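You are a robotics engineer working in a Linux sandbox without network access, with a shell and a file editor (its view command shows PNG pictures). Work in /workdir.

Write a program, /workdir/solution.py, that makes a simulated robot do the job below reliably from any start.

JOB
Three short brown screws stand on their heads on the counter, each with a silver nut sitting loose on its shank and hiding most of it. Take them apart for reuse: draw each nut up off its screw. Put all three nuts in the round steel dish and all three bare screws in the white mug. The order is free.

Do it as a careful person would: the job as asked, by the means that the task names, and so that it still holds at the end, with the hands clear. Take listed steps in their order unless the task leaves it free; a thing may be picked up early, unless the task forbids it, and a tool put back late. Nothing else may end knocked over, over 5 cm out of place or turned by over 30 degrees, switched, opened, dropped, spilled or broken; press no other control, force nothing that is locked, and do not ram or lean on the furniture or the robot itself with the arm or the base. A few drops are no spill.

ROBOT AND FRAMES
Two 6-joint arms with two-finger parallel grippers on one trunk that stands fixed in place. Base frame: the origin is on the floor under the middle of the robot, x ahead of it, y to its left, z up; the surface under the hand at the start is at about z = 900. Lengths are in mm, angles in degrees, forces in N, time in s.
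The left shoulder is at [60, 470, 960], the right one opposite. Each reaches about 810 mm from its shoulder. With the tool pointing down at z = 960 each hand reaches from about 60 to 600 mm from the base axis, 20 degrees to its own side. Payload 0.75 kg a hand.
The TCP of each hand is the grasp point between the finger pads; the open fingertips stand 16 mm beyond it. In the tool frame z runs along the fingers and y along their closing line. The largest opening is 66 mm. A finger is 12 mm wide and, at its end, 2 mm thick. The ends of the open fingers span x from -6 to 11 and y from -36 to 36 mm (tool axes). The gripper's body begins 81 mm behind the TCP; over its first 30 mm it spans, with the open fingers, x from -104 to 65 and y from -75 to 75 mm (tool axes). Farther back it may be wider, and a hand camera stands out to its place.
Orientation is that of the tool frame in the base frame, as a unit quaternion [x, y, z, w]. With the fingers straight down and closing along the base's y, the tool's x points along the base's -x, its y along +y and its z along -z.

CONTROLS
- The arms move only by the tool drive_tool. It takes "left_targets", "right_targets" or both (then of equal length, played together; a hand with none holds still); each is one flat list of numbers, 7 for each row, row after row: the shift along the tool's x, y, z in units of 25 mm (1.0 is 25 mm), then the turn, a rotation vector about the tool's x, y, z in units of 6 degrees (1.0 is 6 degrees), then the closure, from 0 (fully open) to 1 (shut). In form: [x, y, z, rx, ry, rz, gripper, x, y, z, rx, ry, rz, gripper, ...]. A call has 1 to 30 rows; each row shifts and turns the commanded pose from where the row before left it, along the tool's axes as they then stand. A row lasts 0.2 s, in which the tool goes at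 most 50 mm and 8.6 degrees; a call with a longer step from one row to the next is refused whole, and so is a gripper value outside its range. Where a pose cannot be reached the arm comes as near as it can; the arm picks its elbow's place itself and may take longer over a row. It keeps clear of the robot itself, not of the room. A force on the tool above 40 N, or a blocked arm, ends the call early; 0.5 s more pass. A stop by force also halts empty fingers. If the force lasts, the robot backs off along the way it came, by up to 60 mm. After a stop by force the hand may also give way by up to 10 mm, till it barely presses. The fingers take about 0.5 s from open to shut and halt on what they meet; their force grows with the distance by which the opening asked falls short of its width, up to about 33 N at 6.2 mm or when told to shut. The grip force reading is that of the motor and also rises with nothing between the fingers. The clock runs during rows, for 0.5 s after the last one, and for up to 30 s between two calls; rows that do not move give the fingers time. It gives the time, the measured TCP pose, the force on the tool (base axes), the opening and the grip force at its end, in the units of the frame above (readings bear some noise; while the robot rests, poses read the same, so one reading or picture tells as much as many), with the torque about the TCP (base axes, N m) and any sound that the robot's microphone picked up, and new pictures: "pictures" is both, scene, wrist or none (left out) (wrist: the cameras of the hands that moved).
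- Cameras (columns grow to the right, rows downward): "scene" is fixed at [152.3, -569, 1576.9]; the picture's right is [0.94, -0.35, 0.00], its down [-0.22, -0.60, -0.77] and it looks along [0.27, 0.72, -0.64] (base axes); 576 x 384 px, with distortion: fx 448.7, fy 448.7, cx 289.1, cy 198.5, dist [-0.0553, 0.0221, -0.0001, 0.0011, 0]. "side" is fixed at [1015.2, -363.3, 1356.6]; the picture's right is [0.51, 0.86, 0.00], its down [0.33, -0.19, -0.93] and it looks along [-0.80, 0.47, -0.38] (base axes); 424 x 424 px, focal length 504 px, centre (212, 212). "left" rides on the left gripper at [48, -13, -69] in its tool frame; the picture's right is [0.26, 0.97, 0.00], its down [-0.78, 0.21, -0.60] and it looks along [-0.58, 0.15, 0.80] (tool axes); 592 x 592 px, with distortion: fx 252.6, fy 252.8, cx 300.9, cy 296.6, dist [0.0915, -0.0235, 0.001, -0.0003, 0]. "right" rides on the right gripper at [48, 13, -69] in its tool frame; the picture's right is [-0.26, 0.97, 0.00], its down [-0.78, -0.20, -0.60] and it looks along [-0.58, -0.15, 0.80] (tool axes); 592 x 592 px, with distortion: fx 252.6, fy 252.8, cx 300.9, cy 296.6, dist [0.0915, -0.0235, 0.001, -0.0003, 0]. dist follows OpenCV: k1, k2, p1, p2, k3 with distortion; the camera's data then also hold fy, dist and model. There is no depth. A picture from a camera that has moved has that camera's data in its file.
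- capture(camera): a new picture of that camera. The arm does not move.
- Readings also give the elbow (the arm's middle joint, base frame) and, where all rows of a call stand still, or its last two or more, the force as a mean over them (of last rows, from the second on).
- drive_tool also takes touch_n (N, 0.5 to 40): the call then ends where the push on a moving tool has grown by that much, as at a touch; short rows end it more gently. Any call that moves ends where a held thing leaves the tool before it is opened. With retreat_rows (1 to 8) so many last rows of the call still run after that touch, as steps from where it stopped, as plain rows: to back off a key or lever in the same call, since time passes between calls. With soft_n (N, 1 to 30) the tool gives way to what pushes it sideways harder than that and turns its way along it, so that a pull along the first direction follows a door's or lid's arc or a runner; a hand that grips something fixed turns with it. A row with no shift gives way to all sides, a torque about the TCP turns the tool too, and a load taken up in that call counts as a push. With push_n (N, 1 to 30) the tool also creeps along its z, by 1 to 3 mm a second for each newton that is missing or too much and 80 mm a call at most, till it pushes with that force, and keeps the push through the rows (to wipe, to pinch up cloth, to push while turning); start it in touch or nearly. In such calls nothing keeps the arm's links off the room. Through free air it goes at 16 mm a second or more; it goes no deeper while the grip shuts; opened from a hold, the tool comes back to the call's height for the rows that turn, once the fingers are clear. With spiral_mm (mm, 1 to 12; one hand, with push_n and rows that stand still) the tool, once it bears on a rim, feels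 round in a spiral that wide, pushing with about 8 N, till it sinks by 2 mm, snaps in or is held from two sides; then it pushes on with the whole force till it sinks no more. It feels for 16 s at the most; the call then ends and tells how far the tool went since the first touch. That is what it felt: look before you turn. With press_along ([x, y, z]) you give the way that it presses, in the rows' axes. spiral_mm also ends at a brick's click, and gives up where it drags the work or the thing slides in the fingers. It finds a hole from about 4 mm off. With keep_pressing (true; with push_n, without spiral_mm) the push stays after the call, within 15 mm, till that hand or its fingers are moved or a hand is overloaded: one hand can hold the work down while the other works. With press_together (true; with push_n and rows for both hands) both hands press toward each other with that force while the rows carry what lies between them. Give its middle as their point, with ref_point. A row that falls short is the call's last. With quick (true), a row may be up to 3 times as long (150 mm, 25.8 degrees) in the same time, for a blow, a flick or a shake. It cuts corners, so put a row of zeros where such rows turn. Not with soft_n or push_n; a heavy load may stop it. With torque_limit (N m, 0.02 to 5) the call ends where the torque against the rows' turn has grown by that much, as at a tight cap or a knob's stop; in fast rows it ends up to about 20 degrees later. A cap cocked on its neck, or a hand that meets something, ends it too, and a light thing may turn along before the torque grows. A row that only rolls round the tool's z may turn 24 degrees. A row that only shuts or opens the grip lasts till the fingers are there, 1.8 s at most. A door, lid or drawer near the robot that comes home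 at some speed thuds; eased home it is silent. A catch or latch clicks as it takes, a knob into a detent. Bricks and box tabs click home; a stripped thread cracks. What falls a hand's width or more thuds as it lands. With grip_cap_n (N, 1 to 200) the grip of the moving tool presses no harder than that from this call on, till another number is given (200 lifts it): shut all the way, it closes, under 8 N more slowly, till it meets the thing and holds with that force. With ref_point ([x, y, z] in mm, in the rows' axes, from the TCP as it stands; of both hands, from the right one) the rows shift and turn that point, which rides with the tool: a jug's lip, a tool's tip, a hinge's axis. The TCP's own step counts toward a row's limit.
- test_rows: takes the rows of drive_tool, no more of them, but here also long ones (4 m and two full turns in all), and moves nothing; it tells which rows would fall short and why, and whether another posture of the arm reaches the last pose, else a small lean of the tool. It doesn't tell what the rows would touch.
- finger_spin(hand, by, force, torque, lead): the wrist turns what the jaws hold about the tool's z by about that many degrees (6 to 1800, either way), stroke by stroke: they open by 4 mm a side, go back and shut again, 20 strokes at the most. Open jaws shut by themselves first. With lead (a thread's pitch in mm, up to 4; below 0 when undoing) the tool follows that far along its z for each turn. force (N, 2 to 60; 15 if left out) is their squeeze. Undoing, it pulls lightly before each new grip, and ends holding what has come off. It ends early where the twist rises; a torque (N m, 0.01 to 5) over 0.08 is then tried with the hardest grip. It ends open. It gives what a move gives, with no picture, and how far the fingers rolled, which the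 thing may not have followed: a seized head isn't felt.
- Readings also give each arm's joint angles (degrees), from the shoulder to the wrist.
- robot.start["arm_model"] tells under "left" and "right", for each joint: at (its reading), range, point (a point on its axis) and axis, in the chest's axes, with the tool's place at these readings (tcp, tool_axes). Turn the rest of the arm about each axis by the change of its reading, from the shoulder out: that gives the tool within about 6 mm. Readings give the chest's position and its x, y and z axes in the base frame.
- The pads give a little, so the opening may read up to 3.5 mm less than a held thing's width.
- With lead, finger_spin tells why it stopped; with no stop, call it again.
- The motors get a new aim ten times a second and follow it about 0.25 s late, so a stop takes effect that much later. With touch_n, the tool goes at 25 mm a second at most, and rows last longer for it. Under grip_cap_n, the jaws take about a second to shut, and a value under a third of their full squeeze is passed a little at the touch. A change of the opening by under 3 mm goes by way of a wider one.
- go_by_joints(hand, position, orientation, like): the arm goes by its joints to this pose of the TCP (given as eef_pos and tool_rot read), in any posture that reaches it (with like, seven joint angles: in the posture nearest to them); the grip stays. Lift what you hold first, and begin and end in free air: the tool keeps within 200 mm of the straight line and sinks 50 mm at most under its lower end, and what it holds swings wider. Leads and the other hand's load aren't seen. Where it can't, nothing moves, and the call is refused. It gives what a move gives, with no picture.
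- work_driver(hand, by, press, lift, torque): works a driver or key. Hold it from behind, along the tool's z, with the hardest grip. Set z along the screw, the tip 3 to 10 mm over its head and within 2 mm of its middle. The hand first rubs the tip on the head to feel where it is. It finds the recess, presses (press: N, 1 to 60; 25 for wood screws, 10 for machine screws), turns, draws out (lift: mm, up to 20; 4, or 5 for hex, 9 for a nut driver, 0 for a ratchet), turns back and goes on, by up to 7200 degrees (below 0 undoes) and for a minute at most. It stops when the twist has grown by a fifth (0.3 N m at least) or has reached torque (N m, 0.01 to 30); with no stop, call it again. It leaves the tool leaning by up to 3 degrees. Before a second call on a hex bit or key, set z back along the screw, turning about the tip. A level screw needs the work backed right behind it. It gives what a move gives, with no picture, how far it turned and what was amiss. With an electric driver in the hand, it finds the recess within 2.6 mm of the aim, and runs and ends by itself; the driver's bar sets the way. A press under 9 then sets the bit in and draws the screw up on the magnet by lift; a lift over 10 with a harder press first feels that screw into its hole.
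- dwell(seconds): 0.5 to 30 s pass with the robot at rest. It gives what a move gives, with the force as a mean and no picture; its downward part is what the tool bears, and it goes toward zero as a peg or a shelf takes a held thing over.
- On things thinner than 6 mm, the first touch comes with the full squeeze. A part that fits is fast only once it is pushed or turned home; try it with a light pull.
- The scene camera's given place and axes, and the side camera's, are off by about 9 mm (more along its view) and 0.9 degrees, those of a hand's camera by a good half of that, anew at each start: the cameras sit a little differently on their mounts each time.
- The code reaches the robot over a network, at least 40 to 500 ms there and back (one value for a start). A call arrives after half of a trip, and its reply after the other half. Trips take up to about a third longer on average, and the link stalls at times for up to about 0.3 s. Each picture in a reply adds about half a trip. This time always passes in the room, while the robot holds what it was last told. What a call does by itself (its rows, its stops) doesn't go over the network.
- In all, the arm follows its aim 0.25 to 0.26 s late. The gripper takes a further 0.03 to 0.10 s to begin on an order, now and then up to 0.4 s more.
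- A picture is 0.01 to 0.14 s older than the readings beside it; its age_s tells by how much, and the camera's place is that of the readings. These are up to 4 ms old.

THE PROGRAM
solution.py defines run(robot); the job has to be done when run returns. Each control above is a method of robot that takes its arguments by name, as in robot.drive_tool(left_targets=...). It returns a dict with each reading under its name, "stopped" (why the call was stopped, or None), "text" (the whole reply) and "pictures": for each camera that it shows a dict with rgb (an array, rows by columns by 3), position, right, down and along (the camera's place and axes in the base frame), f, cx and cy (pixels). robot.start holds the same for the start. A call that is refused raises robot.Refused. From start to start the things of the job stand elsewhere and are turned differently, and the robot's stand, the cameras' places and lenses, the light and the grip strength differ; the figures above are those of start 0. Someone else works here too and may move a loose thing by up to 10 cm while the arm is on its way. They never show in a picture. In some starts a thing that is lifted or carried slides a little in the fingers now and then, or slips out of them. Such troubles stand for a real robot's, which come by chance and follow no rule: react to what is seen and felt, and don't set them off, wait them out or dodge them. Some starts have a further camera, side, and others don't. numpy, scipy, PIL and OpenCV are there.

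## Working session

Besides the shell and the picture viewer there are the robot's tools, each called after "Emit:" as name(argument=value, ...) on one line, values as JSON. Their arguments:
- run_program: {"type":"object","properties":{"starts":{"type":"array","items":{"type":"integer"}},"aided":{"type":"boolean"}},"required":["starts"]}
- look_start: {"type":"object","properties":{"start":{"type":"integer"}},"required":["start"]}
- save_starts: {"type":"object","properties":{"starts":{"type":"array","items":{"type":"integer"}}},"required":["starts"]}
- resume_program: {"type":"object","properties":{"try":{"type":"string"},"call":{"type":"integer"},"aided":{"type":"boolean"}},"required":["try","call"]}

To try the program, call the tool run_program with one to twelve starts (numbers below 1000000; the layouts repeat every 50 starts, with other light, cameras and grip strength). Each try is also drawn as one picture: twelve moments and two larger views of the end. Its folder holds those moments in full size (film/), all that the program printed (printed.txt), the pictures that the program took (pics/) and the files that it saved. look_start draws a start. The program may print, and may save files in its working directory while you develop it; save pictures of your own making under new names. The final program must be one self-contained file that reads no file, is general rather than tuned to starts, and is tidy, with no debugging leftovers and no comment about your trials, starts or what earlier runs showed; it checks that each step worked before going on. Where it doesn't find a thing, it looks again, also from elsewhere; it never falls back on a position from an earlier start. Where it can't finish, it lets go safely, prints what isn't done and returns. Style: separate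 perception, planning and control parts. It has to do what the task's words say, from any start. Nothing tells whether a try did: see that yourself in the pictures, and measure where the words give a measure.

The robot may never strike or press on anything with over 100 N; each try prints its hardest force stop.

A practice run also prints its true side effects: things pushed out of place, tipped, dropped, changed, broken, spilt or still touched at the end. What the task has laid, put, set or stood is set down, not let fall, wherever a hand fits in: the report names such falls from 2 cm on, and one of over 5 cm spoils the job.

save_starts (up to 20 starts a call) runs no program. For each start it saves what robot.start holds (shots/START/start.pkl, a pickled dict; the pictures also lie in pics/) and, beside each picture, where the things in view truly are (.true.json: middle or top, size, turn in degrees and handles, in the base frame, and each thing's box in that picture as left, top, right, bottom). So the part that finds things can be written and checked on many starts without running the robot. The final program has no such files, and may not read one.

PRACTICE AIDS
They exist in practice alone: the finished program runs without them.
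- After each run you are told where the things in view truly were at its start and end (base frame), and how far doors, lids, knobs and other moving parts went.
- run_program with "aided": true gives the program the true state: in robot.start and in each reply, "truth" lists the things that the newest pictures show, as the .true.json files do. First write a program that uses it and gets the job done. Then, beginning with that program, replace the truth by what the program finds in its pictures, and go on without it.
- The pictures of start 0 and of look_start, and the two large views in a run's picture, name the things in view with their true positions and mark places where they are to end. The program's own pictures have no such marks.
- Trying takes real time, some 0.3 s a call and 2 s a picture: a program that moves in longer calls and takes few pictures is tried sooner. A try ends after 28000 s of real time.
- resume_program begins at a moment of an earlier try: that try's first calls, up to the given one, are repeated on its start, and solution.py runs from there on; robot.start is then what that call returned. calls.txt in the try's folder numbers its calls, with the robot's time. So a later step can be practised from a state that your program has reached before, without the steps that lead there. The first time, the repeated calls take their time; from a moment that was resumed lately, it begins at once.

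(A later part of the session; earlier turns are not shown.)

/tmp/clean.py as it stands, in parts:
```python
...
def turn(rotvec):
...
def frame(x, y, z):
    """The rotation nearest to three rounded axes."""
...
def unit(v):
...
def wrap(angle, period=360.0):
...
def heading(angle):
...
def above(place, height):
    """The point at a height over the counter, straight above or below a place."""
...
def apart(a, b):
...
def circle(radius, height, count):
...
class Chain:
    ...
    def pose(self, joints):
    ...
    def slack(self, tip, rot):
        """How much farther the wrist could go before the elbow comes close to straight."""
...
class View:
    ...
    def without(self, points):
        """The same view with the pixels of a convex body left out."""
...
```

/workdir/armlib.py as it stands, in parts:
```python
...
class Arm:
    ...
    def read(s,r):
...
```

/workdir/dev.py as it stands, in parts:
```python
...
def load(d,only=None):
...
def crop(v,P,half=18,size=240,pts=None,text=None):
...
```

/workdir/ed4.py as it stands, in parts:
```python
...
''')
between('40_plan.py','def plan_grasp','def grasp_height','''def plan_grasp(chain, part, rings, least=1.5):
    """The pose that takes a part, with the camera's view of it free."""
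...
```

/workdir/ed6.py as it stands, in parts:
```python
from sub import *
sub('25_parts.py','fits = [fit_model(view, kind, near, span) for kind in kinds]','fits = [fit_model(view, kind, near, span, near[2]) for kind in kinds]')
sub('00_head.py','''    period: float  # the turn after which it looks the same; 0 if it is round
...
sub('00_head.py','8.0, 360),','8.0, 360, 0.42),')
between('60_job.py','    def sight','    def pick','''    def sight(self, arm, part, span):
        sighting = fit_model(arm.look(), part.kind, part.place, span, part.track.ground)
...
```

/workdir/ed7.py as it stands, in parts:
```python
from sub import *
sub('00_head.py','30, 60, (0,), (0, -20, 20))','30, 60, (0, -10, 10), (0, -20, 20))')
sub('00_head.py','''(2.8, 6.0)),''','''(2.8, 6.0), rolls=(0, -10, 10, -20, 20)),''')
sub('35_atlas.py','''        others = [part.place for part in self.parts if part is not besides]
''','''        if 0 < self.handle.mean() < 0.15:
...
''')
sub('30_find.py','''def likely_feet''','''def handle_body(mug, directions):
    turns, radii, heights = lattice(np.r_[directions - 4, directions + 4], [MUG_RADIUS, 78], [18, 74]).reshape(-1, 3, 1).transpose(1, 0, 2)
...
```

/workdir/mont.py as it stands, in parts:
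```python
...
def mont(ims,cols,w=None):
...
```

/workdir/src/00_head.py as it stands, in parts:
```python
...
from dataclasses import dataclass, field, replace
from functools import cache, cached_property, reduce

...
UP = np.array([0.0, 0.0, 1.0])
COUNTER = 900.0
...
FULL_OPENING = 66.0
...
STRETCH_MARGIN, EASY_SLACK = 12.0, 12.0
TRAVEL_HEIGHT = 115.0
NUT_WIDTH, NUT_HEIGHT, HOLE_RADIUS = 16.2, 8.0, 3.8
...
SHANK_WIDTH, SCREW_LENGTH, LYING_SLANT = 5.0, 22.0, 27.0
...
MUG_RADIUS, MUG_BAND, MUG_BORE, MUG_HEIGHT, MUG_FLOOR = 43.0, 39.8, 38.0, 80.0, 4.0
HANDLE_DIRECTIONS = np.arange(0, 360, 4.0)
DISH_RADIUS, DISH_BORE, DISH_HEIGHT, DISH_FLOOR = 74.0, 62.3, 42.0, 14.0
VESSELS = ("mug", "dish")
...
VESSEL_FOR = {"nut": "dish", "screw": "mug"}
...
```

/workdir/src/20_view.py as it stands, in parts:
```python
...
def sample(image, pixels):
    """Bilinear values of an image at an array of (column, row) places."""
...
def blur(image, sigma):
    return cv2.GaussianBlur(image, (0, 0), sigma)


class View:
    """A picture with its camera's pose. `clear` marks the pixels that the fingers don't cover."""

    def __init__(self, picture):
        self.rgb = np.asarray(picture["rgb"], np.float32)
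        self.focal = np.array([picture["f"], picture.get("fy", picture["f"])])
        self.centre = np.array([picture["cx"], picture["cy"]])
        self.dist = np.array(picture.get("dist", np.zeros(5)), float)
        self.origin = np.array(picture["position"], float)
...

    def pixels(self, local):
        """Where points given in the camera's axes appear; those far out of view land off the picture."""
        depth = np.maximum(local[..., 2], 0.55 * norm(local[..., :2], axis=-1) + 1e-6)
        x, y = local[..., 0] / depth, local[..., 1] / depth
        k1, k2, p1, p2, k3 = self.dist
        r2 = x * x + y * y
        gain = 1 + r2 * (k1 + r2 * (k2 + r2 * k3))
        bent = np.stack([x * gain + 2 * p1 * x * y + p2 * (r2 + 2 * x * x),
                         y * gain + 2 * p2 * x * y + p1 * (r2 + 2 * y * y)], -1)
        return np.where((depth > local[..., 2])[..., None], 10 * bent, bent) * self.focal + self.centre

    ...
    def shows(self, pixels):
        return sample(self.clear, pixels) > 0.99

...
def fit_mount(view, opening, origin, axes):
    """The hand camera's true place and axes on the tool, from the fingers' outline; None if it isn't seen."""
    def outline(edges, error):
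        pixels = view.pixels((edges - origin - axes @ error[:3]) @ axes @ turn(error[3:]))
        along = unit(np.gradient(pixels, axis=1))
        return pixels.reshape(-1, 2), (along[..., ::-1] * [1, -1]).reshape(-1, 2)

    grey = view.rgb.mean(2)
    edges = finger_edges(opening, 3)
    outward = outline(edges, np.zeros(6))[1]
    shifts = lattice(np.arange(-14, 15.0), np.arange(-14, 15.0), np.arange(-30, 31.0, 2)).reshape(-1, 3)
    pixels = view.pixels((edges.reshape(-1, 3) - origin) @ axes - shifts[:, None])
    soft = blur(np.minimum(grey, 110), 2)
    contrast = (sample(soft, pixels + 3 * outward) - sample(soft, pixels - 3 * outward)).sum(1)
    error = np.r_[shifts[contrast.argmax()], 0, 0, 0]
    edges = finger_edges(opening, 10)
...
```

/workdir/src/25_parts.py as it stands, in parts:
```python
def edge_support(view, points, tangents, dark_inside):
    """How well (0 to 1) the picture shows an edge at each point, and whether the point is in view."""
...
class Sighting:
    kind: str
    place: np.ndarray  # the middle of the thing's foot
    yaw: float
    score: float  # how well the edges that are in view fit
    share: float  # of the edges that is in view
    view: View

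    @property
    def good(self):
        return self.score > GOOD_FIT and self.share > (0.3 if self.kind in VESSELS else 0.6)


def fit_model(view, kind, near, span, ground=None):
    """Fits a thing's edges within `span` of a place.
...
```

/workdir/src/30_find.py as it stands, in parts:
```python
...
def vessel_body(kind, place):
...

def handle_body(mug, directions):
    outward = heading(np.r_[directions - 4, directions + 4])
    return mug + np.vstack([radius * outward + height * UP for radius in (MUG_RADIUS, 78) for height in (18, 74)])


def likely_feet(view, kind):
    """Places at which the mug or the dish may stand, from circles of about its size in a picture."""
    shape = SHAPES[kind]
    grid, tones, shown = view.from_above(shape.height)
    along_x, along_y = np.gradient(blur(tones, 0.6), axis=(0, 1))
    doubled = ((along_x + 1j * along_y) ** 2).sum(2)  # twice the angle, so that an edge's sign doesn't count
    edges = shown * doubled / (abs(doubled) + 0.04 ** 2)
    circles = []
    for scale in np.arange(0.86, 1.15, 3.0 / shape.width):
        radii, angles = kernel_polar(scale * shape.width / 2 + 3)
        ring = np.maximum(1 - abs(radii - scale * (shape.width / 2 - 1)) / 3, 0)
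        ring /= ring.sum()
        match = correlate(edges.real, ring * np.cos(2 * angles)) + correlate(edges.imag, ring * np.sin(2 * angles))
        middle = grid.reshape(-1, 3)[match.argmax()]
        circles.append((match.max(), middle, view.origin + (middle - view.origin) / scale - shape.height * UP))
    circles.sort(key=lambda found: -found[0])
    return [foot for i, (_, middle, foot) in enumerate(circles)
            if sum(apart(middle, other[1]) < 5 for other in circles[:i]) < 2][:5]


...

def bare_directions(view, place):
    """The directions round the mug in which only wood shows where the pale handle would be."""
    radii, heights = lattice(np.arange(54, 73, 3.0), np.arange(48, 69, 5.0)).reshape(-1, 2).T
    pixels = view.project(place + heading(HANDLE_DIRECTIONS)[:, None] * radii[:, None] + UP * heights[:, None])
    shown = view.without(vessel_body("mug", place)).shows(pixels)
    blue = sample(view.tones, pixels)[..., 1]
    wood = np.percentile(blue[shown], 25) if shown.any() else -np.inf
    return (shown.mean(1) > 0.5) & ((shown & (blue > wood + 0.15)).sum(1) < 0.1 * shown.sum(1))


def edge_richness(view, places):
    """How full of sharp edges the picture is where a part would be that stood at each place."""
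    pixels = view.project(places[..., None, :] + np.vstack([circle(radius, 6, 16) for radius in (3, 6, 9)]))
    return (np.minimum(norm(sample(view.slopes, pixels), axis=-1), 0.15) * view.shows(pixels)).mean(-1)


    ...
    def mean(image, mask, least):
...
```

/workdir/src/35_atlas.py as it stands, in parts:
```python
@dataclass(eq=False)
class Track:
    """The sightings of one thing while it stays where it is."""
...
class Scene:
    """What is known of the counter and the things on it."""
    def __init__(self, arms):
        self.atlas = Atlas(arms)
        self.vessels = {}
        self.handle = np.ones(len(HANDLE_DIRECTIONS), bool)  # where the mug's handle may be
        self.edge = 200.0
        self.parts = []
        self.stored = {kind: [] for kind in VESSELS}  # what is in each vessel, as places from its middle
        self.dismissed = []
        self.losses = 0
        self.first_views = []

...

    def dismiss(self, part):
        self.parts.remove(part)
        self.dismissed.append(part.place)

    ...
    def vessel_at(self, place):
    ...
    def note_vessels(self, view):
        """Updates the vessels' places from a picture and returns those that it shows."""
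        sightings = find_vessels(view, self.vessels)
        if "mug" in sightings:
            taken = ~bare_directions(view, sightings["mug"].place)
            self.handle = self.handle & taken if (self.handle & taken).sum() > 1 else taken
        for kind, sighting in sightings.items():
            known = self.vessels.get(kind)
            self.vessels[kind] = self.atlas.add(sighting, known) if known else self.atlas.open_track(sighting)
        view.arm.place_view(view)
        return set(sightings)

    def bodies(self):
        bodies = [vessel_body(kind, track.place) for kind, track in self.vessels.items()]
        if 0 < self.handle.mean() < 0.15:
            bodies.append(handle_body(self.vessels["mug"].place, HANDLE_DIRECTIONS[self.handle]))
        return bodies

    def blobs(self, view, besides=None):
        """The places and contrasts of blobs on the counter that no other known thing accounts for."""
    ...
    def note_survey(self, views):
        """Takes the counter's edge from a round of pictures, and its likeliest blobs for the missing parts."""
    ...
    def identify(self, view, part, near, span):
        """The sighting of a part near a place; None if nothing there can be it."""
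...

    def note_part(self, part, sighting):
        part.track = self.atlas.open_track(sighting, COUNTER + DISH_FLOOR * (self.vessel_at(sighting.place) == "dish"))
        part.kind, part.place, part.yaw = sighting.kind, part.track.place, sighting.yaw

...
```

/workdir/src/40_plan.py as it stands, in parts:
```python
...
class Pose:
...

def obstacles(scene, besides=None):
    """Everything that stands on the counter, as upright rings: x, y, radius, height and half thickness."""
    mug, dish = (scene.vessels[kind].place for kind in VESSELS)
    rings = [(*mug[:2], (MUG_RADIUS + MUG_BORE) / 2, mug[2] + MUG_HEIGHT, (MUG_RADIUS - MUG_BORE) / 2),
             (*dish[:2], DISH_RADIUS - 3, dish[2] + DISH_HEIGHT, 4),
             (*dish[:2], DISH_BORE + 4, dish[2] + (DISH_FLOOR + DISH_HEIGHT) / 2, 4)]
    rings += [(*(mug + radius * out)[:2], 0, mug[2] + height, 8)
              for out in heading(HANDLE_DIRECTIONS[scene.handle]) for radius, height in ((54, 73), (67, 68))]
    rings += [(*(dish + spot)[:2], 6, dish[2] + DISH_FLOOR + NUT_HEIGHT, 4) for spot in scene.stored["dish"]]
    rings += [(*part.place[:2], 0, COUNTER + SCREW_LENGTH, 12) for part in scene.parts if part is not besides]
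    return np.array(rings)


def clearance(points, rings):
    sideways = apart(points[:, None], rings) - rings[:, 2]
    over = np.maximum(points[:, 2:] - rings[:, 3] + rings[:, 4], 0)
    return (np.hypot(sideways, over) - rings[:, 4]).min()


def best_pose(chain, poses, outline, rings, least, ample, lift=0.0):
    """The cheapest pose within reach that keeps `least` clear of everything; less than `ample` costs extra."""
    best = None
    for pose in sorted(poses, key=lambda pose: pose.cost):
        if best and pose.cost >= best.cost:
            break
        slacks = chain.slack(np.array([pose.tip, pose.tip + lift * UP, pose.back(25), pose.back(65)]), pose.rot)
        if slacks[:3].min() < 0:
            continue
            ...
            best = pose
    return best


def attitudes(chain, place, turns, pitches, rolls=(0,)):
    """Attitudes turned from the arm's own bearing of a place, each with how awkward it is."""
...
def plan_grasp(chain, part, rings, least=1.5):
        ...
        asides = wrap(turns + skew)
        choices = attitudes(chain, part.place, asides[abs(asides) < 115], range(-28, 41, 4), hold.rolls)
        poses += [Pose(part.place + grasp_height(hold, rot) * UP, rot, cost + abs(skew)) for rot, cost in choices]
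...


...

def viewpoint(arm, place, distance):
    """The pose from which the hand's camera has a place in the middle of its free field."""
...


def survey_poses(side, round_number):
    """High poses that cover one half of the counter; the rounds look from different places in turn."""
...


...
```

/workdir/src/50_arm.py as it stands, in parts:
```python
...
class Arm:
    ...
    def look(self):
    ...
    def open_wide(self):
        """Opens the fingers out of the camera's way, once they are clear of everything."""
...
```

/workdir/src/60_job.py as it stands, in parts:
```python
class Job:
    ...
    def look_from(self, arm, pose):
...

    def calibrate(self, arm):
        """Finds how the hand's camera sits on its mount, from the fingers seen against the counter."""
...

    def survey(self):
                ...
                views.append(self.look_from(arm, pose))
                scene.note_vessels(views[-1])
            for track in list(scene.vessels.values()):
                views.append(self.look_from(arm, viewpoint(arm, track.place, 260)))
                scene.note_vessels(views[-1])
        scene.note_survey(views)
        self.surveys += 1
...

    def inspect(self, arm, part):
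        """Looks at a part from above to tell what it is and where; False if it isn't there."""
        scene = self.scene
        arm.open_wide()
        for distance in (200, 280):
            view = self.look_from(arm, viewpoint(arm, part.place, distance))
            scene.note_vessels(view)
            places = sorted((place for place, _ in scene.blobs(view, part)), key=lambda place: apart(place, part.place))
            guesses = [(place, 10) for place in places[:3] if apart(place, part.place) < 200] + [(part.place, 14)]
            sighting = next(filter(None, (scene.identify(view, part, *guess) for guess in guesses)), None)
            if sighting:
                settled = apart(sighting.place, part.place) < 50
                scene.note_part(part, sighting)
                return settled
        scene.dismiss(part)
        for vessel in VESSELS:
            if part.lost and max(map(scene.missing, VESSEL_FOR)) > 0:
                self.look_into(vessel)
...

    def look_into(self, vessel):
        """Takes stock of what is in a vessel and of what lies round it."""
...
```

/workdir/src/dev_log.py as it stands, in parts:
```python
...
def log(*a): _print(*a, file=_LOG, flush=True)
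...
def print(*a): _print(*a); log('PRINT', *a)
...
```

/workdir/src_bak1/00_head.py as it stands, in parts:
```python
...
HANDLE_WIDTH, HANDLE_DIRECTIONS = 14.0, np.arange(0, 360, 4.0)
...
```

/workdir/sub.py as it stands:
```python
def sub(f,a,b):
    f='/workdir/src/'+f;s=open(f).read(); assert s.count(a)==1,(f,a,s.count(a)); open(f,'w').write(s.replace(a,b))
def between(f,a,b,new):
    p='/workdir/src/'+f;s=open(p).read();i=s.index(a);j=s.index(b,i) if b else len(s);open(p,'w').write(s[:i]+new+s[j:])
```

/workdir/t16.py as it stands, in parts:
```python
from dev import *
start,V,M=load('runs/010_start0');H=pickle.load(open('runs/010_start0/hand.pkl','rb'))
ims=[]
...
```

View /workdir/v/a.png

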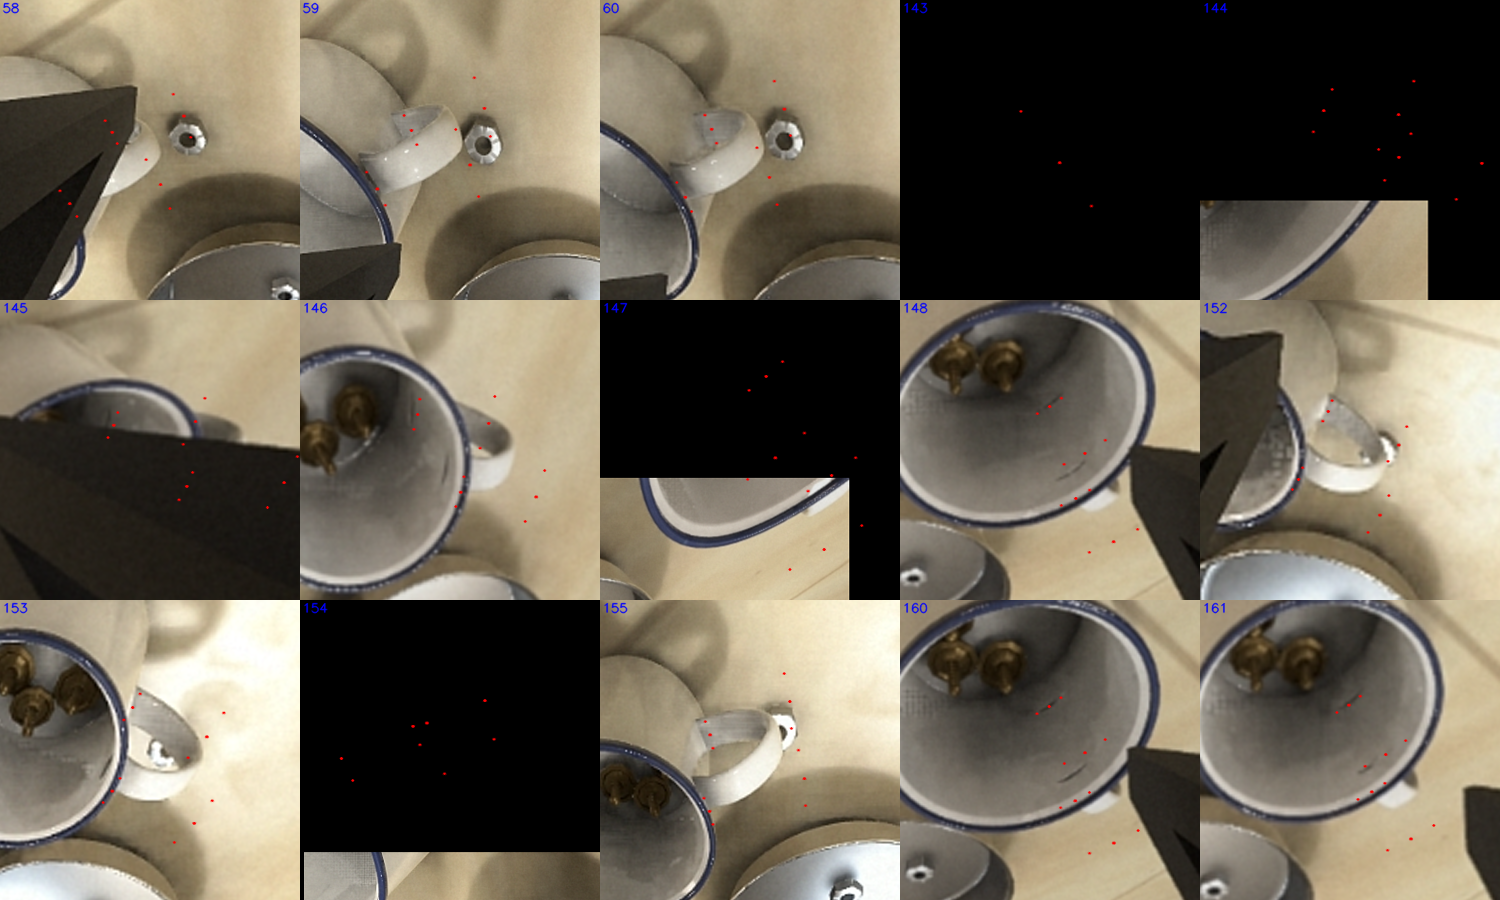

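```bash
cd /workdir && cat > t43.py <<'E'
# collect mug sightings with their views (small crops not needed): run, view no, place
from dev import *
import re
from multiprocessing import Pool
def one(d):
    out=[];n=None;want={}
    for l in open(d+'/log.txt'):
        m=re.match(r'   view (\d+)',l)
        if m:n=int(m[1])
        m=re.match(r'  = (?:add|open_track) . S\(mug \[([^\]]*)\]',l)
        if m:want[n]=np.array(m[1].split(),float)
    return d,want
R=dict(one(d) for d in sorted(glob.glob('runs/01[57]_*')) if glob.glob(d+'/log.pkl'))
pickle.dump(R,open('mugs.pkl','wb'));print({k[5:]:len(v) for k,v in R.items()})
E
python3 t43.py; cat > t44.py <<'E'
from dev import *
from scipy.optimize import minimize
R=pickle.load(open('mugs.pkl','rb'))
T={'runs/017_start204':81,'runs/017_start207':-19,'runs/017_start208':-82,'runs/017_start209':-155,'runs/017_start267':114,'runs/017_start252':12}
S=[]
for d,t in T.items():
    s,V,M=load(d,list(R[d])[:16])
    V=sorted(V,key=lambda v:norm(v.origin-R[d][v.n]-60*heading(t)-50*UP))[:5]
    for v in V:
        p=R[d][v.n];w=v.without(vessel_body('mug',p));w.slopes;S.append((w,p,t))
def model(q,yaw):
    r0,z0,a,b,w=q;u=np.radians(np.arange(-110,111,10.));o=heading(yaw);s=np.cross(UP,o)
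    P=(r0+a*np.cos(u))[:,None]*o+(z0+b*np.sin(u))[:,None]*UP;Tn=unit(-a*np.sin(u)[:,None]*o+b*np.cos(u)[:,None]*UP)
    return np.vstack([P+w/2*s,P-w/2*s]),np.vstack([Tn,Tn])
def sc(q,v,p,t):
    best=(0,0)
    for y in t+np.arange(-4,4.1,1):
        P,Tn=model(q,y);s,sh=edge_support(v,p+P,Tn,np.zeros(len(P),bool));best=max(best,(np.where(sh,s,.15).mean(),y))
    return best
f=lambda q:-np.mean([sc(q,*s)[0] for s in S])
rng=np.random.default_rng(0)
c=[np.array([r0,z0,71.5-r0,b,w]) for r0 in (45,49,53) for z0 in (43,46,49) for b in (19,22,25) for w in (10,12,14)]
q=min(c,key=f);r=minimize(f,q,method='Nelder-Mead',options=dict(maxfev=250,initial_simplex=np.vstack([q,q+np.eye(5)])));print(q,r.x,r.fun)
ims=[]
for v,p,t in S[:28]:
    s,y=sc(r.x,v,p,t);ims.append(crop(v,p+55*heading(t)+45*UP,45,220,p+model(r.x,y)[0],'%.2f %d'%(s,y-t)))
cv2.imwrite('v/a.png',mont(ims,7))
E
time python3 t44.py
```

```text
{'015_start100': 8, '015_start101': 12, '015_start102': 10, '015_start103': 9, '015_start112': 8, '015_start113': 24, '015_start114': 13, '015_start115': 15, '015_start116': 11, '015_start117': 10, '015_start118': 10, '015_start119': 9, '017_start204': 32, '017_start205': 18, '017_start206': 16, '017_start207': 13, '017_start208': 11, '017_start209': 13, '017_start210': 9, '017_start211': 17, '017_start252': 16, '017_start253': 13, '017_start267': 11}
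[53.  49.  18.5 19.  12. ] [54.09 51.86 15.8  18.01 12.96] -0.28264968049389316
real	0m17.897s
user	0m17.552s
sys	0m0.472s
```

View /workdir/v/a.png

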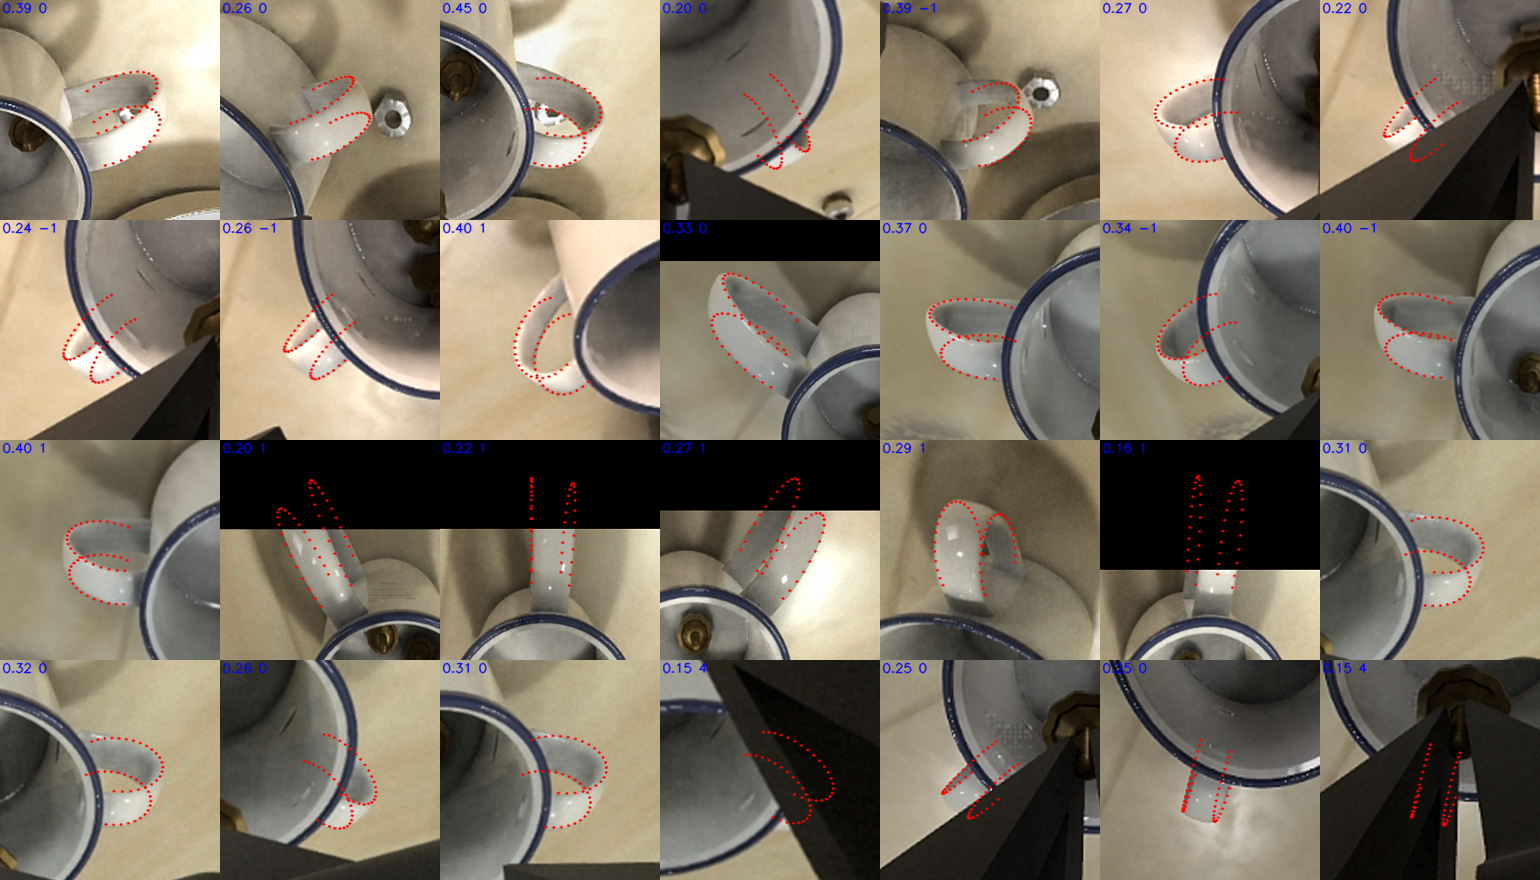

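```bash
cd /workdir && cat > t45.py <<'E'
from dev import *
import re
from multiprocessing import Pool
R=pickle.load(open('mugs.pkl','rb'))
D=np.arange(0,360,1.5)
def handle_edges(yaw):
    u=np.radians(np.arange(-120,111,10.))[:,None]
    loop=np.hstack([54+16*np.cos(u),0*u,52+18*np.sin(u)]);T=np.hstack([-np.sin(u),0*u,np.cos(u)])
    A=turn(yaw*UP)
    return np.vstack([loop+[0,6.5,0],loop-[0,6.5,0]])@A.T,np.vstack([T,T])@A.T
P,T=map(np.array,zip(*map(handle_edges,D)))
def one(d):
    s,V,M=load(d,list(R[d])[:12]);E=[]
    for v in V:
        p=R[d][v.n];w=v.without(vessel_body('mug',p));s,sh=edge_support(w,p+P,T,False)
        E.append((v.n,((s-.15)*sh).mean(1)))
    sc=[l for l in open(d+'/log.txt') if l.startswith('SCENE')][0]
    return d,E,sc[sc.rindex('['):].strip()
with Pool(2) as p: out=p.map(one,R)
pickle.dump(out,open('hand.pkl','wb'))
def pk(e):
    i=e.argmax();return '%4.0f %.2f/%.2f'%(D[i],e[i],e[abs(wrap(D-D[i]))>6].max())
for d,E,h in out:
    print(d[5:],'survey',pk(sum(e for n,e in E if n<16)),'all',pk(sum(e for n,e in E)),'|',*[pk(e) for n,e in E if n<16],h[:40])
E
time python3 t45.py
```

```text
015_start100 survey  334 0.19/0.05 all  334 0.49/0.05 |  334 0.05/0.01  336 0.14/0.04  118 0.00/0.00 [ 92.  96. 100. 320. 324. 328. 332. 336.
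015_start101 survey  357 0.18/0.04 all  357 0.49/0.17 |  357 0.09/0.03  111 0.02/0.02  312 0.02/0.01   87 0.07/0.05  358 0.07/0.04  220 0.02/0.01 [  0.   4. 356.]
015_start102 survey   10 0.27/0.08 all   10 0.25/0.08 |    9 0.08/0.03   10 0.07/0.04   10 0.16/0.08  240 0.00/0.00  232 0.01/0.00 [  0.   4.   8.  12.  16.  20.  92.  96.
015_start103 survey  351 0.35/0.29 all  350 0.59/0.41 |  351 0.09/0.08  339 0.09/0.08  258 0.09/0.08  348 0.12/0.06  356 0.17/0.11 [344. 348. 352.]
015_start112 survey  340 0.37/0.17 all  340 0.58/0.27 |  342 0.11/0.02  340 0.02/0.02  340 0.10/0.08  340 0.15/0.09 [ 88.  92. 336. 340. 344. 348.]
015_start113 survey  184 0.36/0.11 all  178 0.37/0.15 |  110 0.02/0.01   58 0.02/0.02  184 0.19/0.09  184 0.17/0.05 [  0.   4.   8. 172. 176. 180. 184. 188.
015_start114 survey  174 0.52/0.25 all  174 0.99/0.42 |  174 0.11/0.06  210 0.01/0.00  212 0.04/0.02  174 0.18/0.09  351 0.00/0.00  174 0.13/0.05  172 0.11/0.05 [  0.   4. 160. 164. 168. 172. 176. 180.
015_start115 survey  168 0.36/0.11 all  168 0.87/0.18 |   87 0.00/0.00  168 0.06/0.03  168 0.19/0.08  244 0.20/0.15  170 0.21/0.12  166 0.12/0.03 [ 96. 100. 152. 156. 160. 164. 168. 172.
015_start116 survey   70 0.32/0.13 all   69 0.50/0.17 |   70 0.14/0.09   69 0.06/0.06   70 0.13/0.05   82 0.00/0.00 [  0.   4.   8.  12.  40.  44.  48.  52.
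015_start117 survey  114 0.86/0.27 all  114 1.55/0.34 |  112 0.16/0.07  116 0.18/0.05  114 0.27/0.12  114 0.26/0.09  354 0.01/0.00 [  0.   4.   8.  92. 100. 104. 108. 112.
015_start118 survey   86 0.43/0.15 all   86 0.85/0.17 |   50 0.00/0.00   86 0.16/0.09   86 0.16/0.04   84 0.15/0.06 [76. 80. 84. 88.]
015_start119 survey  286 0.47/0.21 all  286 1.02/0.26 |  285 0.12/0.06  286 0.21/0.12  286 0.17/0.05  208 0.03/0.01 [  0.   4.  96. 100. 136. 140. 144. 148.
017_start204 survey   81 0.72/0.20 all   81 2.04/0.47 |   81 0.16/0.06  336 0.05/0.04   82 0.29/0.14   81 0.28/0.07 [  0.   4.  20.  24.  28.  64.  68.  72.
017_start205 survey  320 0.65/0.35 all  320 1.34/0.51 |  320 0.25/0.16  320 0.17/0.10  321 0.21/0.11  254 0.11/0.10  321 0.08/0.05  111 0.01/0.01 [316. 320. 324. 328. 332.]
017_start206 survey   98 0.42/0.08 all   98 0.93/0.24 |  268 0.02/0.01  262 0.05/0.01   98 0.18/0.12   98 0.08/0.01  153 0.01/0.00   99 0.11/0.03   98 0.06/0.03 [ 84.  88.  92.  96. 100. 104.]
017_start207 survey  340 0.26/0.04 all  340 0.83/0.18 |  339 0.06/0.02  339 0.07/0.02  340 0.09/0.02  340 0.08/0.01  226 0.07/0.06 [336. 340. 344.]
017_start208 survey  279 1.03/0.32 all  278 1.66/0.48 |  279 0.21/0.08  278 0.21/0.07  278 0.25/0.10  279 0.16/0.06  279 0.23/0.06  278 0.05/0.01 [  0.   4.   8.  12.  16.  20.  24. 268.
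017_start209 survey  212 0.38/0.10 all  206 0.61/0.23 |  231 0.01/0.00  219 0.06/0.06  206 0.18/0.08  206 0.09/0.06  212 0.20/0.09  212 0.13/0.08   96 0.00/0.00 [  0. 196. 200. 208. 212. 356.]
017_start210 survey  290 0.28/0.07 all  290 0.66/0.06 |  288 0.22/0.08  288 0.09/0.01  321 0.01/0.00  291 0.05/0.00  252 0.01/0.01 [280. 284. 288. 292. 296. 300.]
017_start211 survey   81 0.93/0.40 all   81 0.96/0.38 |   80 0.06/0.04   82 0.27/0.12   81 0.19/0.09   80 0.15/0.08   81 0.23/0.08   81 0.14/0.04 [72. 76. 80. 84.]
017_start252 survey   10 0.69/0.26 all   10 0.79/0.28 |    9 0.11/0.06    9 0.09/0.02   10 0.10/0.07   12 0.23/0.13   10 0.25/0.13 [ 4.  8. 12. 16.]
017_start253 survey  350 0.38/0.07 all  348 1.19/0.36 |  351 0.09/0.03  350 0.19/0.04  351 0.12/0.04  254 0.11/0.07  348 0.17/0.04  346 0.11/0.05 [344. 348. 352. 356.]
017_start267 survey  114 0.72/0.22 all  114 1.30/0.32 |  114 0.23/0.10  116 0.13/0.02  116 0.21/0.08  114 0.20/0.06  242 0.00/0.00 [  0.   4.   8.  12.  96. 100. 104. 108.
real	0m8.231s
user	0m14.027s
sys	0m1.238s
```

```bash
cd /workdir && rm -rf src_bak17 && cp -r src src_bak17 && cat t36.py && python3 - <<'E'
from sub import *
import re
sub('00_head.py','from functools import cache, cached_property, reduce','from functools import cache, cached_property, lru_cache, reduce')
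sub('00_head.py','HANDLE_DIRECTIONS = np.arange(0, 360, 4.0)','HANDLE_WIDTH, HANDLE_DIRECTIONS = 13.0, np.arange(0, 360, 1.5)')
between('20_view.py','class View:','    def pixels(self','''class Image:
    """The colours of a picture. What is derived from them is large and kept for the latest pictures only."""

    def __init__(self, rgb):
        self.rgb = np.asarray(rgb, np.uint8)

    @property
    @lru_cache(maxsize=2)
    def tones(self):
        """Brightness and blueness on a logarithmic scale, where exposure and colour cast only add a constant."""
        logs = np.log(blur(self.rgb, 0.8) + 12)
        return np.dstack([logs.mean(2), logs[..., 2] - logs[..., 0]])

    @property
    @lru_cache(maxsize=1)
    def slopes(self):
        """Relative change per pixel of brightness and of blueness, along columns and rows."""
        sharp, soft = blur(self.rgb, 0.7), blur(self.rgb, 6) + 5
        planes = sharp.mean(2), 1.5 * (sharp[..., 2] - sharp[..., 0] * soft[..., 2] / soft[..., 0])
        return np.dstack([np.gradient(plane, axis=axis) / (soft.mean(2) + 20) for plane in planes for axis in (1, 0)])


class View:
    """A picture with its camera's pose. `clear` marks the pixels that the fingers don't cover."""

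    def __init__(self, picture):
        self.image = Image(picture["rgb"])
        self.focal = np.array([picture["f"], picture.get("fy", picture["f"])])
        self.centre = np.array([picture["cx"], picture["cy"]])
        self.dist = np.array(picture.get("dist", np.zeros(5)), float)
        self.origin = np.array(picture["position"], float)
        self.axes = frame(picture["right"], picture["down"], picture["along"])
        self.clear = np.zeros(self.image.rgb.shape[:2], np.uint8)
        self.clear[3:-3, 3:-3] = 255

''')
sub('20_view.py','cv2.GaussianBlur(image, (0, 0), sigma)','cv2.GaussianBlur(image.astype(np.float32), (0, 0), sigma)')
sub('20_view.py','sample(self.clear, pixels) > 0.99','sample(self.clear, pixels) > 252')
sub('20_view.py','view.rgb.mean(2)','view.image.rgb.mean(2)')
for f in ('20_view.py','25_parts.py','30_find.py'):
    p='src/'+f;s=open(p).read();s=re.sub(r'\b(view|self)\.(tones|slopes)',r'\1.image.\2',s);open(p,'w').write(s)
between('30_find.py','def handle_body','def likely_feet','''def handle_edges(margin=0.0):
    """Points and tangents along both edges of the mug's handle, a loop that stands out along x."""
    arc = heading(np.arange(-120, 111, 10.0))[:, [0, 2, 1]]
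    loop, across = [54, 0, 52] + arc * [16 + margin, 0, 18 + margin], [0, HANDLE_WIDTH / 2 + margin, 0]
    return np.vstack([loop + across, loop - across]), np.tile(np.cross(arc, [0, 1, 0]), (2, 1))


def handle_body(mug, direction):
    return mug + handle_edges(margin=3.0)[0] @ turn(direction * UP).T


''')
between('30_find.py','def bare_directions','def edge_richness','''def handle_evidence(view, mug):
    """For each direction round the mug, how much speaks for the handle there and how much of it would be in view."""
    turns = turn(HANDLE_DIRECTIONS[:, None] * UP).transpose(0, 2, 1)
    points, tangents = handle_edges()
    support, shown = edge_support(view.without(vessel_body("mug", mug)), mug + points @ turns, tangents @ turns, False)
    return ((support - 0.15) * shown).mean(1), shown.mean(1)


''')
sub('35_atlas.py','''        self.handle = np.ones(len(HANDLE_DIRECTIONS), bool)  # where the mug's handle may be
''','''        self.handle = np.zeros(len(HANDLE_DIRECTIONS))  # the evidence for each direction of the mug's handle
''')
sub('35_atlas.py','''            taken = ~bare_directions(view, sightings["mug"].place)
            self.handle = self.handle & taken if (self.handle & taken).sum() > 1 else taken
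''','''            evidence, shown = handle_evidence(view, sightings["mug"].place)
            self.handle = self.handle * (1 - shown / 2) + evidence
''')
sub('35_atlas.py','''        if 0 < self.handle.mean() < 0.15:
            bodies.append(handle_body(self.vessels["mug"].place, HANDLE_DIRECTIONS[self.handle]))
''','''        if self.handle.max() > 0.1:
            bodies.append(handle_body(self.vessels["mug"].place, HANDLE_DIRECTIONS[self.handle.argmax()]))
''')
sub('35_atlas.py','''    def dismiss(self, part):''','''    @property
    def handle_directions(self):
        """The directions in which the mug's handle may stand out."""
        return HANDLE_DIRECTIONS[self.handle > 0.9 * self.handle.max() - 0.08]

    def dismiss(self, part):''')
E
sed -i 's/v\.rgb\[/v.image.rgb[/' dev.py
cat > t45.py <<'E'
from dev import *
import re
from multiprocessing import Pool
R=pickle.load(open('mugs.pkl','rb'))
def one(d):
    s,V,M=load(d,list(R[d]))
    return d,[(v.n,*handle_evidence(v,R[d][v.n])) for v in V]
with Pool(2) as p: out=p.map(one,R)
for d,E in out:
    S=Scene([]);o=[]
    for n,e,sh in E:
        S.handle=S.handle*(1-sh/2)+e;a=HANDLE_DIRECTIONS[S.handle.argmax()];w=wrap(S.handle_directions-a)
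        t='%.0f(%.0f,%.0f)%.2f'%(a,w.min(),w.max(),S.handle.max())
        o=[t] if n<16 else o+[t]
    print(d[5:],*o[:12])
E
python3 t45.py
```

```text
from t14 import *
from multiprocessing import Pool
def gap(S,p,r,skip=None):
    m,d=(S.vessels[k].place for k in VESSELS);g=[p[0]-r-S.edge+10]
    if skip!='mug':g+=[apart(p,m)-43-r,apart(p,m+60*heading(S.h))-12-r]
    if skip!='dish':g+=[apart(p,d)-74-r]
    return min(g+[apart(p,q.place)-10-r for q in S.parts if q is not skip])
def one(i):
    rng=np.random.default_rng(i);arms,S=layout(i%20);C=L,R=[a.chain for a in arms]
    S.h=bearing(heading(HANDLE_DIRECTIONS[S.handle]).mean(0));out=[]
    rel={'screw':plan_relay(L,R,usual_load('screw'),S),'nut':plan_relay(R,L,usual_load('nut'),S)}
    base=list(S.parts);V=dict(S.vessels)
    for ev in ['screw']*6+['nut']*3+['rscrew']*4+['rnut']*2+['mug']*5+['dish']*5:
        S.parts=[replace(p,yaw=0.) for p in base];S.vessels=dict(V)
        for _ in range(200):
            dv=heading(rng.uniform(0,360))*rng.uniform(50,100)
            if ev in VESSELS:
                P=V[ev].place+dv
                if gap(S,P,SHAPES[ev].width/2,ev)>6 and (ev=='dish' or gap(S,P+60*heading(S.h),12,ev)>6):
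                    S.vessels[ev]=Track(P);T=S.parts;break
            else:
                p=S.parts[rng.integers(3)];P=(above(rel[ev[1:]].tip,0) if ev[0]=='r' else p.place)+dv
                if gap(S,P,10,p)>6: p.place=P;p.kind=ev.lstrip('r');p.yaw=rng.uniform(0,60);T=[p];break
        bad=[p for p in T if not any(plan_grasp(c,p,obstacles(S,p),*eval(sys.argv[1])) for c in (C if p.place[1]>0 else C[::-1]))]
        out.append((ev,bool(bad),bad and '%d %s %s mug %s h %.0f dish %s gap %.0f reach %.0f'%(i%20,ev,bad[0].place[:2].round(),S.vessels['mug'].place[:2].round(),S.h,S.vessels['dish'].place[:2].round(),gap(S,bad[0].place,10,bad[0]),min(apart(c.shoulder,bad[0].place) for c in C))))
    return out
A=sum(Pool(2).map(one,range(60)),[])
for a in A:
    if a[1]:print(a[2])
print(len(A),np.mean([a[1] for a in A]))
015_start100 334(0,2)0.17 334(0,2)0.17 334(0,2)0.23 334(0,0)0.26 334(0,0)0.26 334(0,0)0.28
015_start101 357(-2,2)0.15 357(-3,2)0.14 357(-2,2)0.17 357(0,2)0.22 358(-2,0)0.27 358(-2,0)0.32 358(-2,0)0.32
015_start102 10(-2,2)0.23 10(-2,2)0.22 10(-2,2)0.22 10(-2,2)0.22 10(-2,2)0.22 10(-2,10)0.17
015_start103 351(-12,6)0.24 350(-3,3)0.37 348(-2,2)0.41 348(-2,2)0.41 348(-2,2)0.39
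015_start112 340(0,0)0.30 340(0,0)0.40 340(0,0)0.40 340(0,0)0.42 340(0,0)0.42
015_start113 184(0,2)0.27 184(-15,2)0.16 178(-2,10)0.14 178(-2,6)0.15 178(-2,6)0.15 178(-2,6)0.15 178(-2,0)0.26 178(-2,0)0.26 178(-2,0)0.27 178(-2,0)0.27 178(-2,0)0.35 178(0,0)0.43
015_start114 174(-2,0)0.29 174(0,0)0.34 174(0,0)0.34 174(-2,0)0.33 174(-2,0)0.33 174(-2,0)0.32 174(-2,0)0.38
015_start115 168(-2,2)0.19 168(-2,2)0.27 168(0,2)0.28 168(0,2)0.28 168(0,2)0.26 168(0,0)0.25 168(0,0)0.26 168(0,0)0.26 168(0,0)0.26 168(0,0)0.38
015_start116 70(-2,2)0.22 70(-2,0)0.21 70(-2,0)0.21 70(-2,0)0.21 70(-2,0)0.21 70(-2,0)0.21 69(-2,2)0.30 69(-2,0)0.33
015_start117 114(0,2)0.54 114(0,0)0.58 114(0,0)0.58 114(0,0)0.58 114(0,0)0.61 114(0,0)0.51
015_start118 86(-2,0)0.30 86(0,0)0.33 86(0,0)0.36 86(0,0)0.36 86(0,165)0.36 86(-2,0)0.39 86(-2,0)0.39
015_start119 286(0,0)0.33 286(0,0)0.42 286(0,0)0.45 286(0,0)0.45 286(0,0)0.45 286(0,0)0.46
017_start204 81(0,0)0.49 81(0,0)0.50 81(0,0)0.48 81(0,0)0.50 81(0,0)0.55 81(0,0)0.53 81(0,0)0.61 81(0,0)0.58 81(0,0)0.65 81(0,0)0.64 81(0,0)0.59 81(-2,0)0.68
017_start205 320(0,2)0.40 320(0,2)0.40 320(0,0)0.47 320(0,0)0.47 320(0,0)0.47 320(0,0)0.46 320(0,0)0.56 320(-2,0)0.66 320(-2,0)0.66 320(-2,0)0.66 320(-2,0)0.69 320(-2,0)0.67
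017_start206 98(0,0)0.25 98(0,2)0.40 99(-2,0)0.39 98(0,2)0.41 98(0,2)0.41 98(0,2)0.41 98(0,2)0.41 98(0,2)0.43 98(0,2)0.43 98(0,2)0.41
017_start207 340(0,0)0.22 340(0,0)0.25 340(0,0)0.25 340(0,0)0.25 340(0,2)0.36 340(0,2)0.37 340(0,2)0.41 340(0,0)0.42 340(0,0)0.41
017_start208 279(-2,0)0.50 278(0,2)0.46 278(0,2)0.46 278(0,0)0.38 278(0,0)0.45 278(0,0)0.44
017_start209 212(0,3)0.25 212(-6,3)0.20 206(0,8)0.17 206(0,0)0.21 206(0,0)0.21 206(0,0)0.25 206(0,0)0.26
017_start210 290(-2,0)0.17 290(0,0)0.25 290(-2,0)0.22 290(0,0)0.24 290(0,0)0.18
017_start211 81(-2,0)0.43 81(-2,0)0.43 81(-2,0)0.43 81(-2,0)0.43 81(-2,0)0.43 81(-2,0)0.43 81(-2,0)0.44 81(-2,0)0.43 81(-2,0)0.44 81(-2,0)0.44 81(-2,0)0.44 81(-2,0)0.47
017_start252 10(0,2)0.47 10(0,2)0.47 10(0,2)0.47 10(0,2)0.47 10(0,2)0.47 10(0,2)0.47 10(0,2)0.47 10(0,2)0.48 10(0,2)0.45 10(0,2)0.43 12(-2,0)0.46 12(-2,0)0.42
017_start253 348(0,2)0.28 350(-2,0)0.34 350(-3,2)0.39 348(-2,2)0.48 348(0,2)0.52 348(0,2)0.50 348(0,0)0.48 348(0,0)0.44
017_start267 114(0,2)0.41 114(0,0)0.41 114(0,0)0.42 114(0,0)0.42 114(0,0)0.42 114(0,0)0.44 114(0,0)0.45
```

```bash
cd /workdir && python3 - <<'E'
from sub import *
sub('35_atlas.py','(1 - shown / 2)','(1 - shown / 4)')
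sub('35_atlas.py','0.9 * self.handle.max() - 0.08','0.75 * self.handle.max() - 0.05')
sub('40_plan.py','@dataclass\nclass Pose','@dataclass(slots=True)\nclass Pose')
between('40_plan.py','def obstacles','def best_pose','''def obstacles(scene, besides=None):
    """Everything that stands on the counter, as upright rings: x, y, radius, bottom, top and half thickness."""
    def ring(foot, radius, top, half_thickness, bottom=-np.inf):
        return *foot[:2], radius, foot[2] + bottom, foot[2] + top, half_thickness

    mug, dish = (scene.vessels[kind].place for kind in VESSELS)
    rings = [ring(mug, (MUG_RADIUS + MUG_BORE) / 2, MUG_HEIGHT, (MUG_RADIUS - MUG_BORE) / 2),
             ring(dish, DISH_RADIUS - 3, DISH_HEIGHT, 4), ring(dish, DISH_BORE + 4, (DISH_FLOOR + DISH_HEIGHT) / 2, 4)]
    rings += [ring(mug + radius * outward, 0, top, HANDLE_WIDTH / 2 + 1.5, bottom)
              for outward in heading(scene.handle_directions)
              for radius, bottom, top in ((48, 26, 74), (57, 29, 74), (65, 34, 68))]
    rings += [ring(dish + spot, 6, DISH_FLOOR + NUT_HEIGHT, 4) for spot in scene.stored["dish"]]
    rings += [ring(above(part.place, 0), 0, SCREW_LENGTH, 12) for part in scene.parts if part is not besides]
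    return np.array(rings)


def clearance(points, rings):
    radius, bottom, top, half_thickness = rings[:, 2:].T
    sideways = apart(points[:, None], rings) - radius
    upward = points[:, 2:] - np.clip(points[:, 2:], bottom + half_thickness, top - half_thickness)
    return (np.hypot(sideways, upward) - half_thickness).min()


''')
between('40_plan.py','def viewpoint','def survey_poses','''def viewpoint(arm, place, distance, rings=None):
    """A pose that has a place in the middle of the hand camera's free field, seen past obstacles if these are given."""
    poses = []
    for rot, cost in attitudes(arm.chain, place, (0,), range(-28, 50, 4), range(-30, 31, 10)):
        tip = place - rot @ (arm.mount[0] + distance * unit(np.array([-0.14, 0, 1])))
        tip[2] = max(tip[2], COUNTER + TRAVEL_HEIGHT + FULL_OPENING / 2 * abs(rot[2, 1]))
        cost += 100 * max(EASY_SLACK - arm.chain.slack(tip, rot), 0)
        if rings is not None:
            cost += 5 * max(20 - clearance(np.linspace(place, tip + rot @ arm.mount[0], 60), rings), 0)
        poses.append(Pose(tip, rot, cost))
    return min(poses, key=lambda pose: pose.cost)


def hiding_places(scene):
    """Places round the vessels' feet and on both sides of the handle, which a look over the counter may miss."""
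    mug, dish = (scene.vessels[kind].place for kind in VESSELS)
    round_mug = heading(HANDLE_DIRECTIONS[scene.handle.argmax()] + np.linspace(12, 348, 7))
    places = np.vstack([mug + (MUG_RADIUS + 18) * round_mug, dish + circle(DISH_RADIUS + 14, 0, 6)])
    return [above(place, 0) for place in places if place[0] > scene.edge and not scene.vessel_at(place)]


''')
sub('40_plan.py','range(-28, 41, 4), hold.rolls','range(-28, 49, 4), hold.rolls')
between('60_job.py','    def inspect(','    def look_into','''    def inspect(self, arm, part):
        """Looks at a part to tell what it is and where; False unless it is in full view where it was expected."""
        scene, expected = self.scene, part.place
        looks = [(arm, expected, 200), (arm, expected, 280)]
        looks += [look for look in self.looks_round_vessels() if apart(look[1], expected) < 130]
        for seeker, place, distance in looks:
            sighting = scene.find_part(self.look_at(seeker, place, distance, part), part, place)
            if sighting:
                scene.note_part(part, sighting)
                return seeker is arm and apart(sighting.place, place) < (50 if sighting.share > 0.9 else 8)
        scene.dismiss(part)
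        for vessel in VESSELS:
            if part.lost and max(map(scene.missing, VESSEL_FOR)) > 0:
                self.look_into(vessel)
        return False

''')
sub('60_job.py','''    def calibrate(self, arm):''','''    def look_at(self, arm, place, distance, part=None):
        """A view of a place on the counter, past whatever stands round it."""
        arm.open_wide()
        view = self.look_from(arm, viewpoint(arm, place, distance, obstacles(self.scene, part)))
        self.scene.note_vessels(view)
        return view

    def looks_round_vessels(self):
        """Each hiding place with the arm that sees it best and the distance to look from, arm by arm."""
        rings = obstacles(self.scene)
        looks = [(min(self.arms, key=lambda arm: viewpoint(arm, place, 200, rings).cost), place, 200)
                 for place in hiding_places(self.scene)]
        return sorted(looks, key=lambda look: look[0].side)

    def calibrate(self, arm):''')
sub('60_job.py','''                scene.note_vessels(views[-1])
        scene.note_survey(views)
''','''                scene.note_vessels(views[-1])
        if self.surveys in (1, 3) and len(scene.vessels) == len(VESSELS):
            views += [self.look_at(*look) for look in self.looks_round_vessels()]
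        scene.note_survey(views)
''')
sub('35_atlas.py','''    def note_part(self''','''    def find_part(self, view, part, aim):
        """The sighting of a part in a view, tried at the blobs nearest to its last place and where the view aims."""
        places = sorted((place for place, _ in self.blobs(view, part)), key=lambda place: apart(place, part.place))
        guesses = [(place, 10) for place in places[:3] if apart(place, part.place) < 200] + [(aim, 14)]
        return next(filter(None, (self.identify(view, part, *guess) for guess in guesses)), None)

    def note_part(self''')
E
cat t14.py | head -30
```

```text
from dev import *
import time,types,json
def layout(n):
    start=pickle.load(open(f'shots/{n}/start.pkl','rb'));T=sum((json.load(open(f))['things'] for f in glob.glob(f'shots/{n}/pics/*.true.json')),[])
    arms=[Arm(types.SimpleNamespace(start=start),s) for s in('left','right')];S=Scene(arms);D={t['name']:t for t in T};m=D['enamel mug']
    S.vessels=dict(mug=Track(above(m['centre']-16*heading(m['yaw']),0)),dish=Track(above(D['steel parts dish']['centre'],0)))
    S.handle=abs(wrap(HANDLE_DIRECTIONS-m['yaw']))<14
    N=sorted({tuple(t['centre']) for t in T if t['name']=='nut'});S.parts=[Part('stack',above(c,0),0.) for c in N]
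    S.edge=max(c[0] for c in N)-224+13
    return arms,S
def sh(p): return '   --   ' if p is None else '%2.0f/%3.0f'%(np.degrees(np.arccos(-p.rot[2,2]*.999999)),p.cost)
if __name__=='__main__':
  for n in range(20):
    try:arms,S=layout(n)
    except KeyError as e:print(n,e);continue
    L,R=[a.chain for a in arms];t0=time.time()
    g=[sh(plan_grasp(L if p.place[1]>0 else R,p,obstacles(S,p))) for p in S.parts];t1=time.time()
    nut,scr=usual_load('nut'),usual_load('screw')
    m=[plan_storing(c,scr,S) for c in(L,R)];t2=time.time();d=[plan_storing(c,nut,S) for c in(L,R)];t3=time.time()
    r=[plan_relay(L,R,scr,S),plan_relay(R,L,nut,S)]
    print('%2d'%n,'mug',S.vessels['mug'].place[:2].round(),'dish',S.vessels['dish'].place[:2],'G',*g,'| mug',*map(sh,m),m[1] and 'fall %.0f'%(m[1].tip[2]-scr.overhang(m[1].rot)-904),'| dish',*map(sh,d),'| relay',*[sh(x)+str(x and x.tip[:2].round()) for x in r],'t %.1f %.1f %.1f %.1f'%(t1-t0,t2-t1,t3-t2,time.time()-t3))
```

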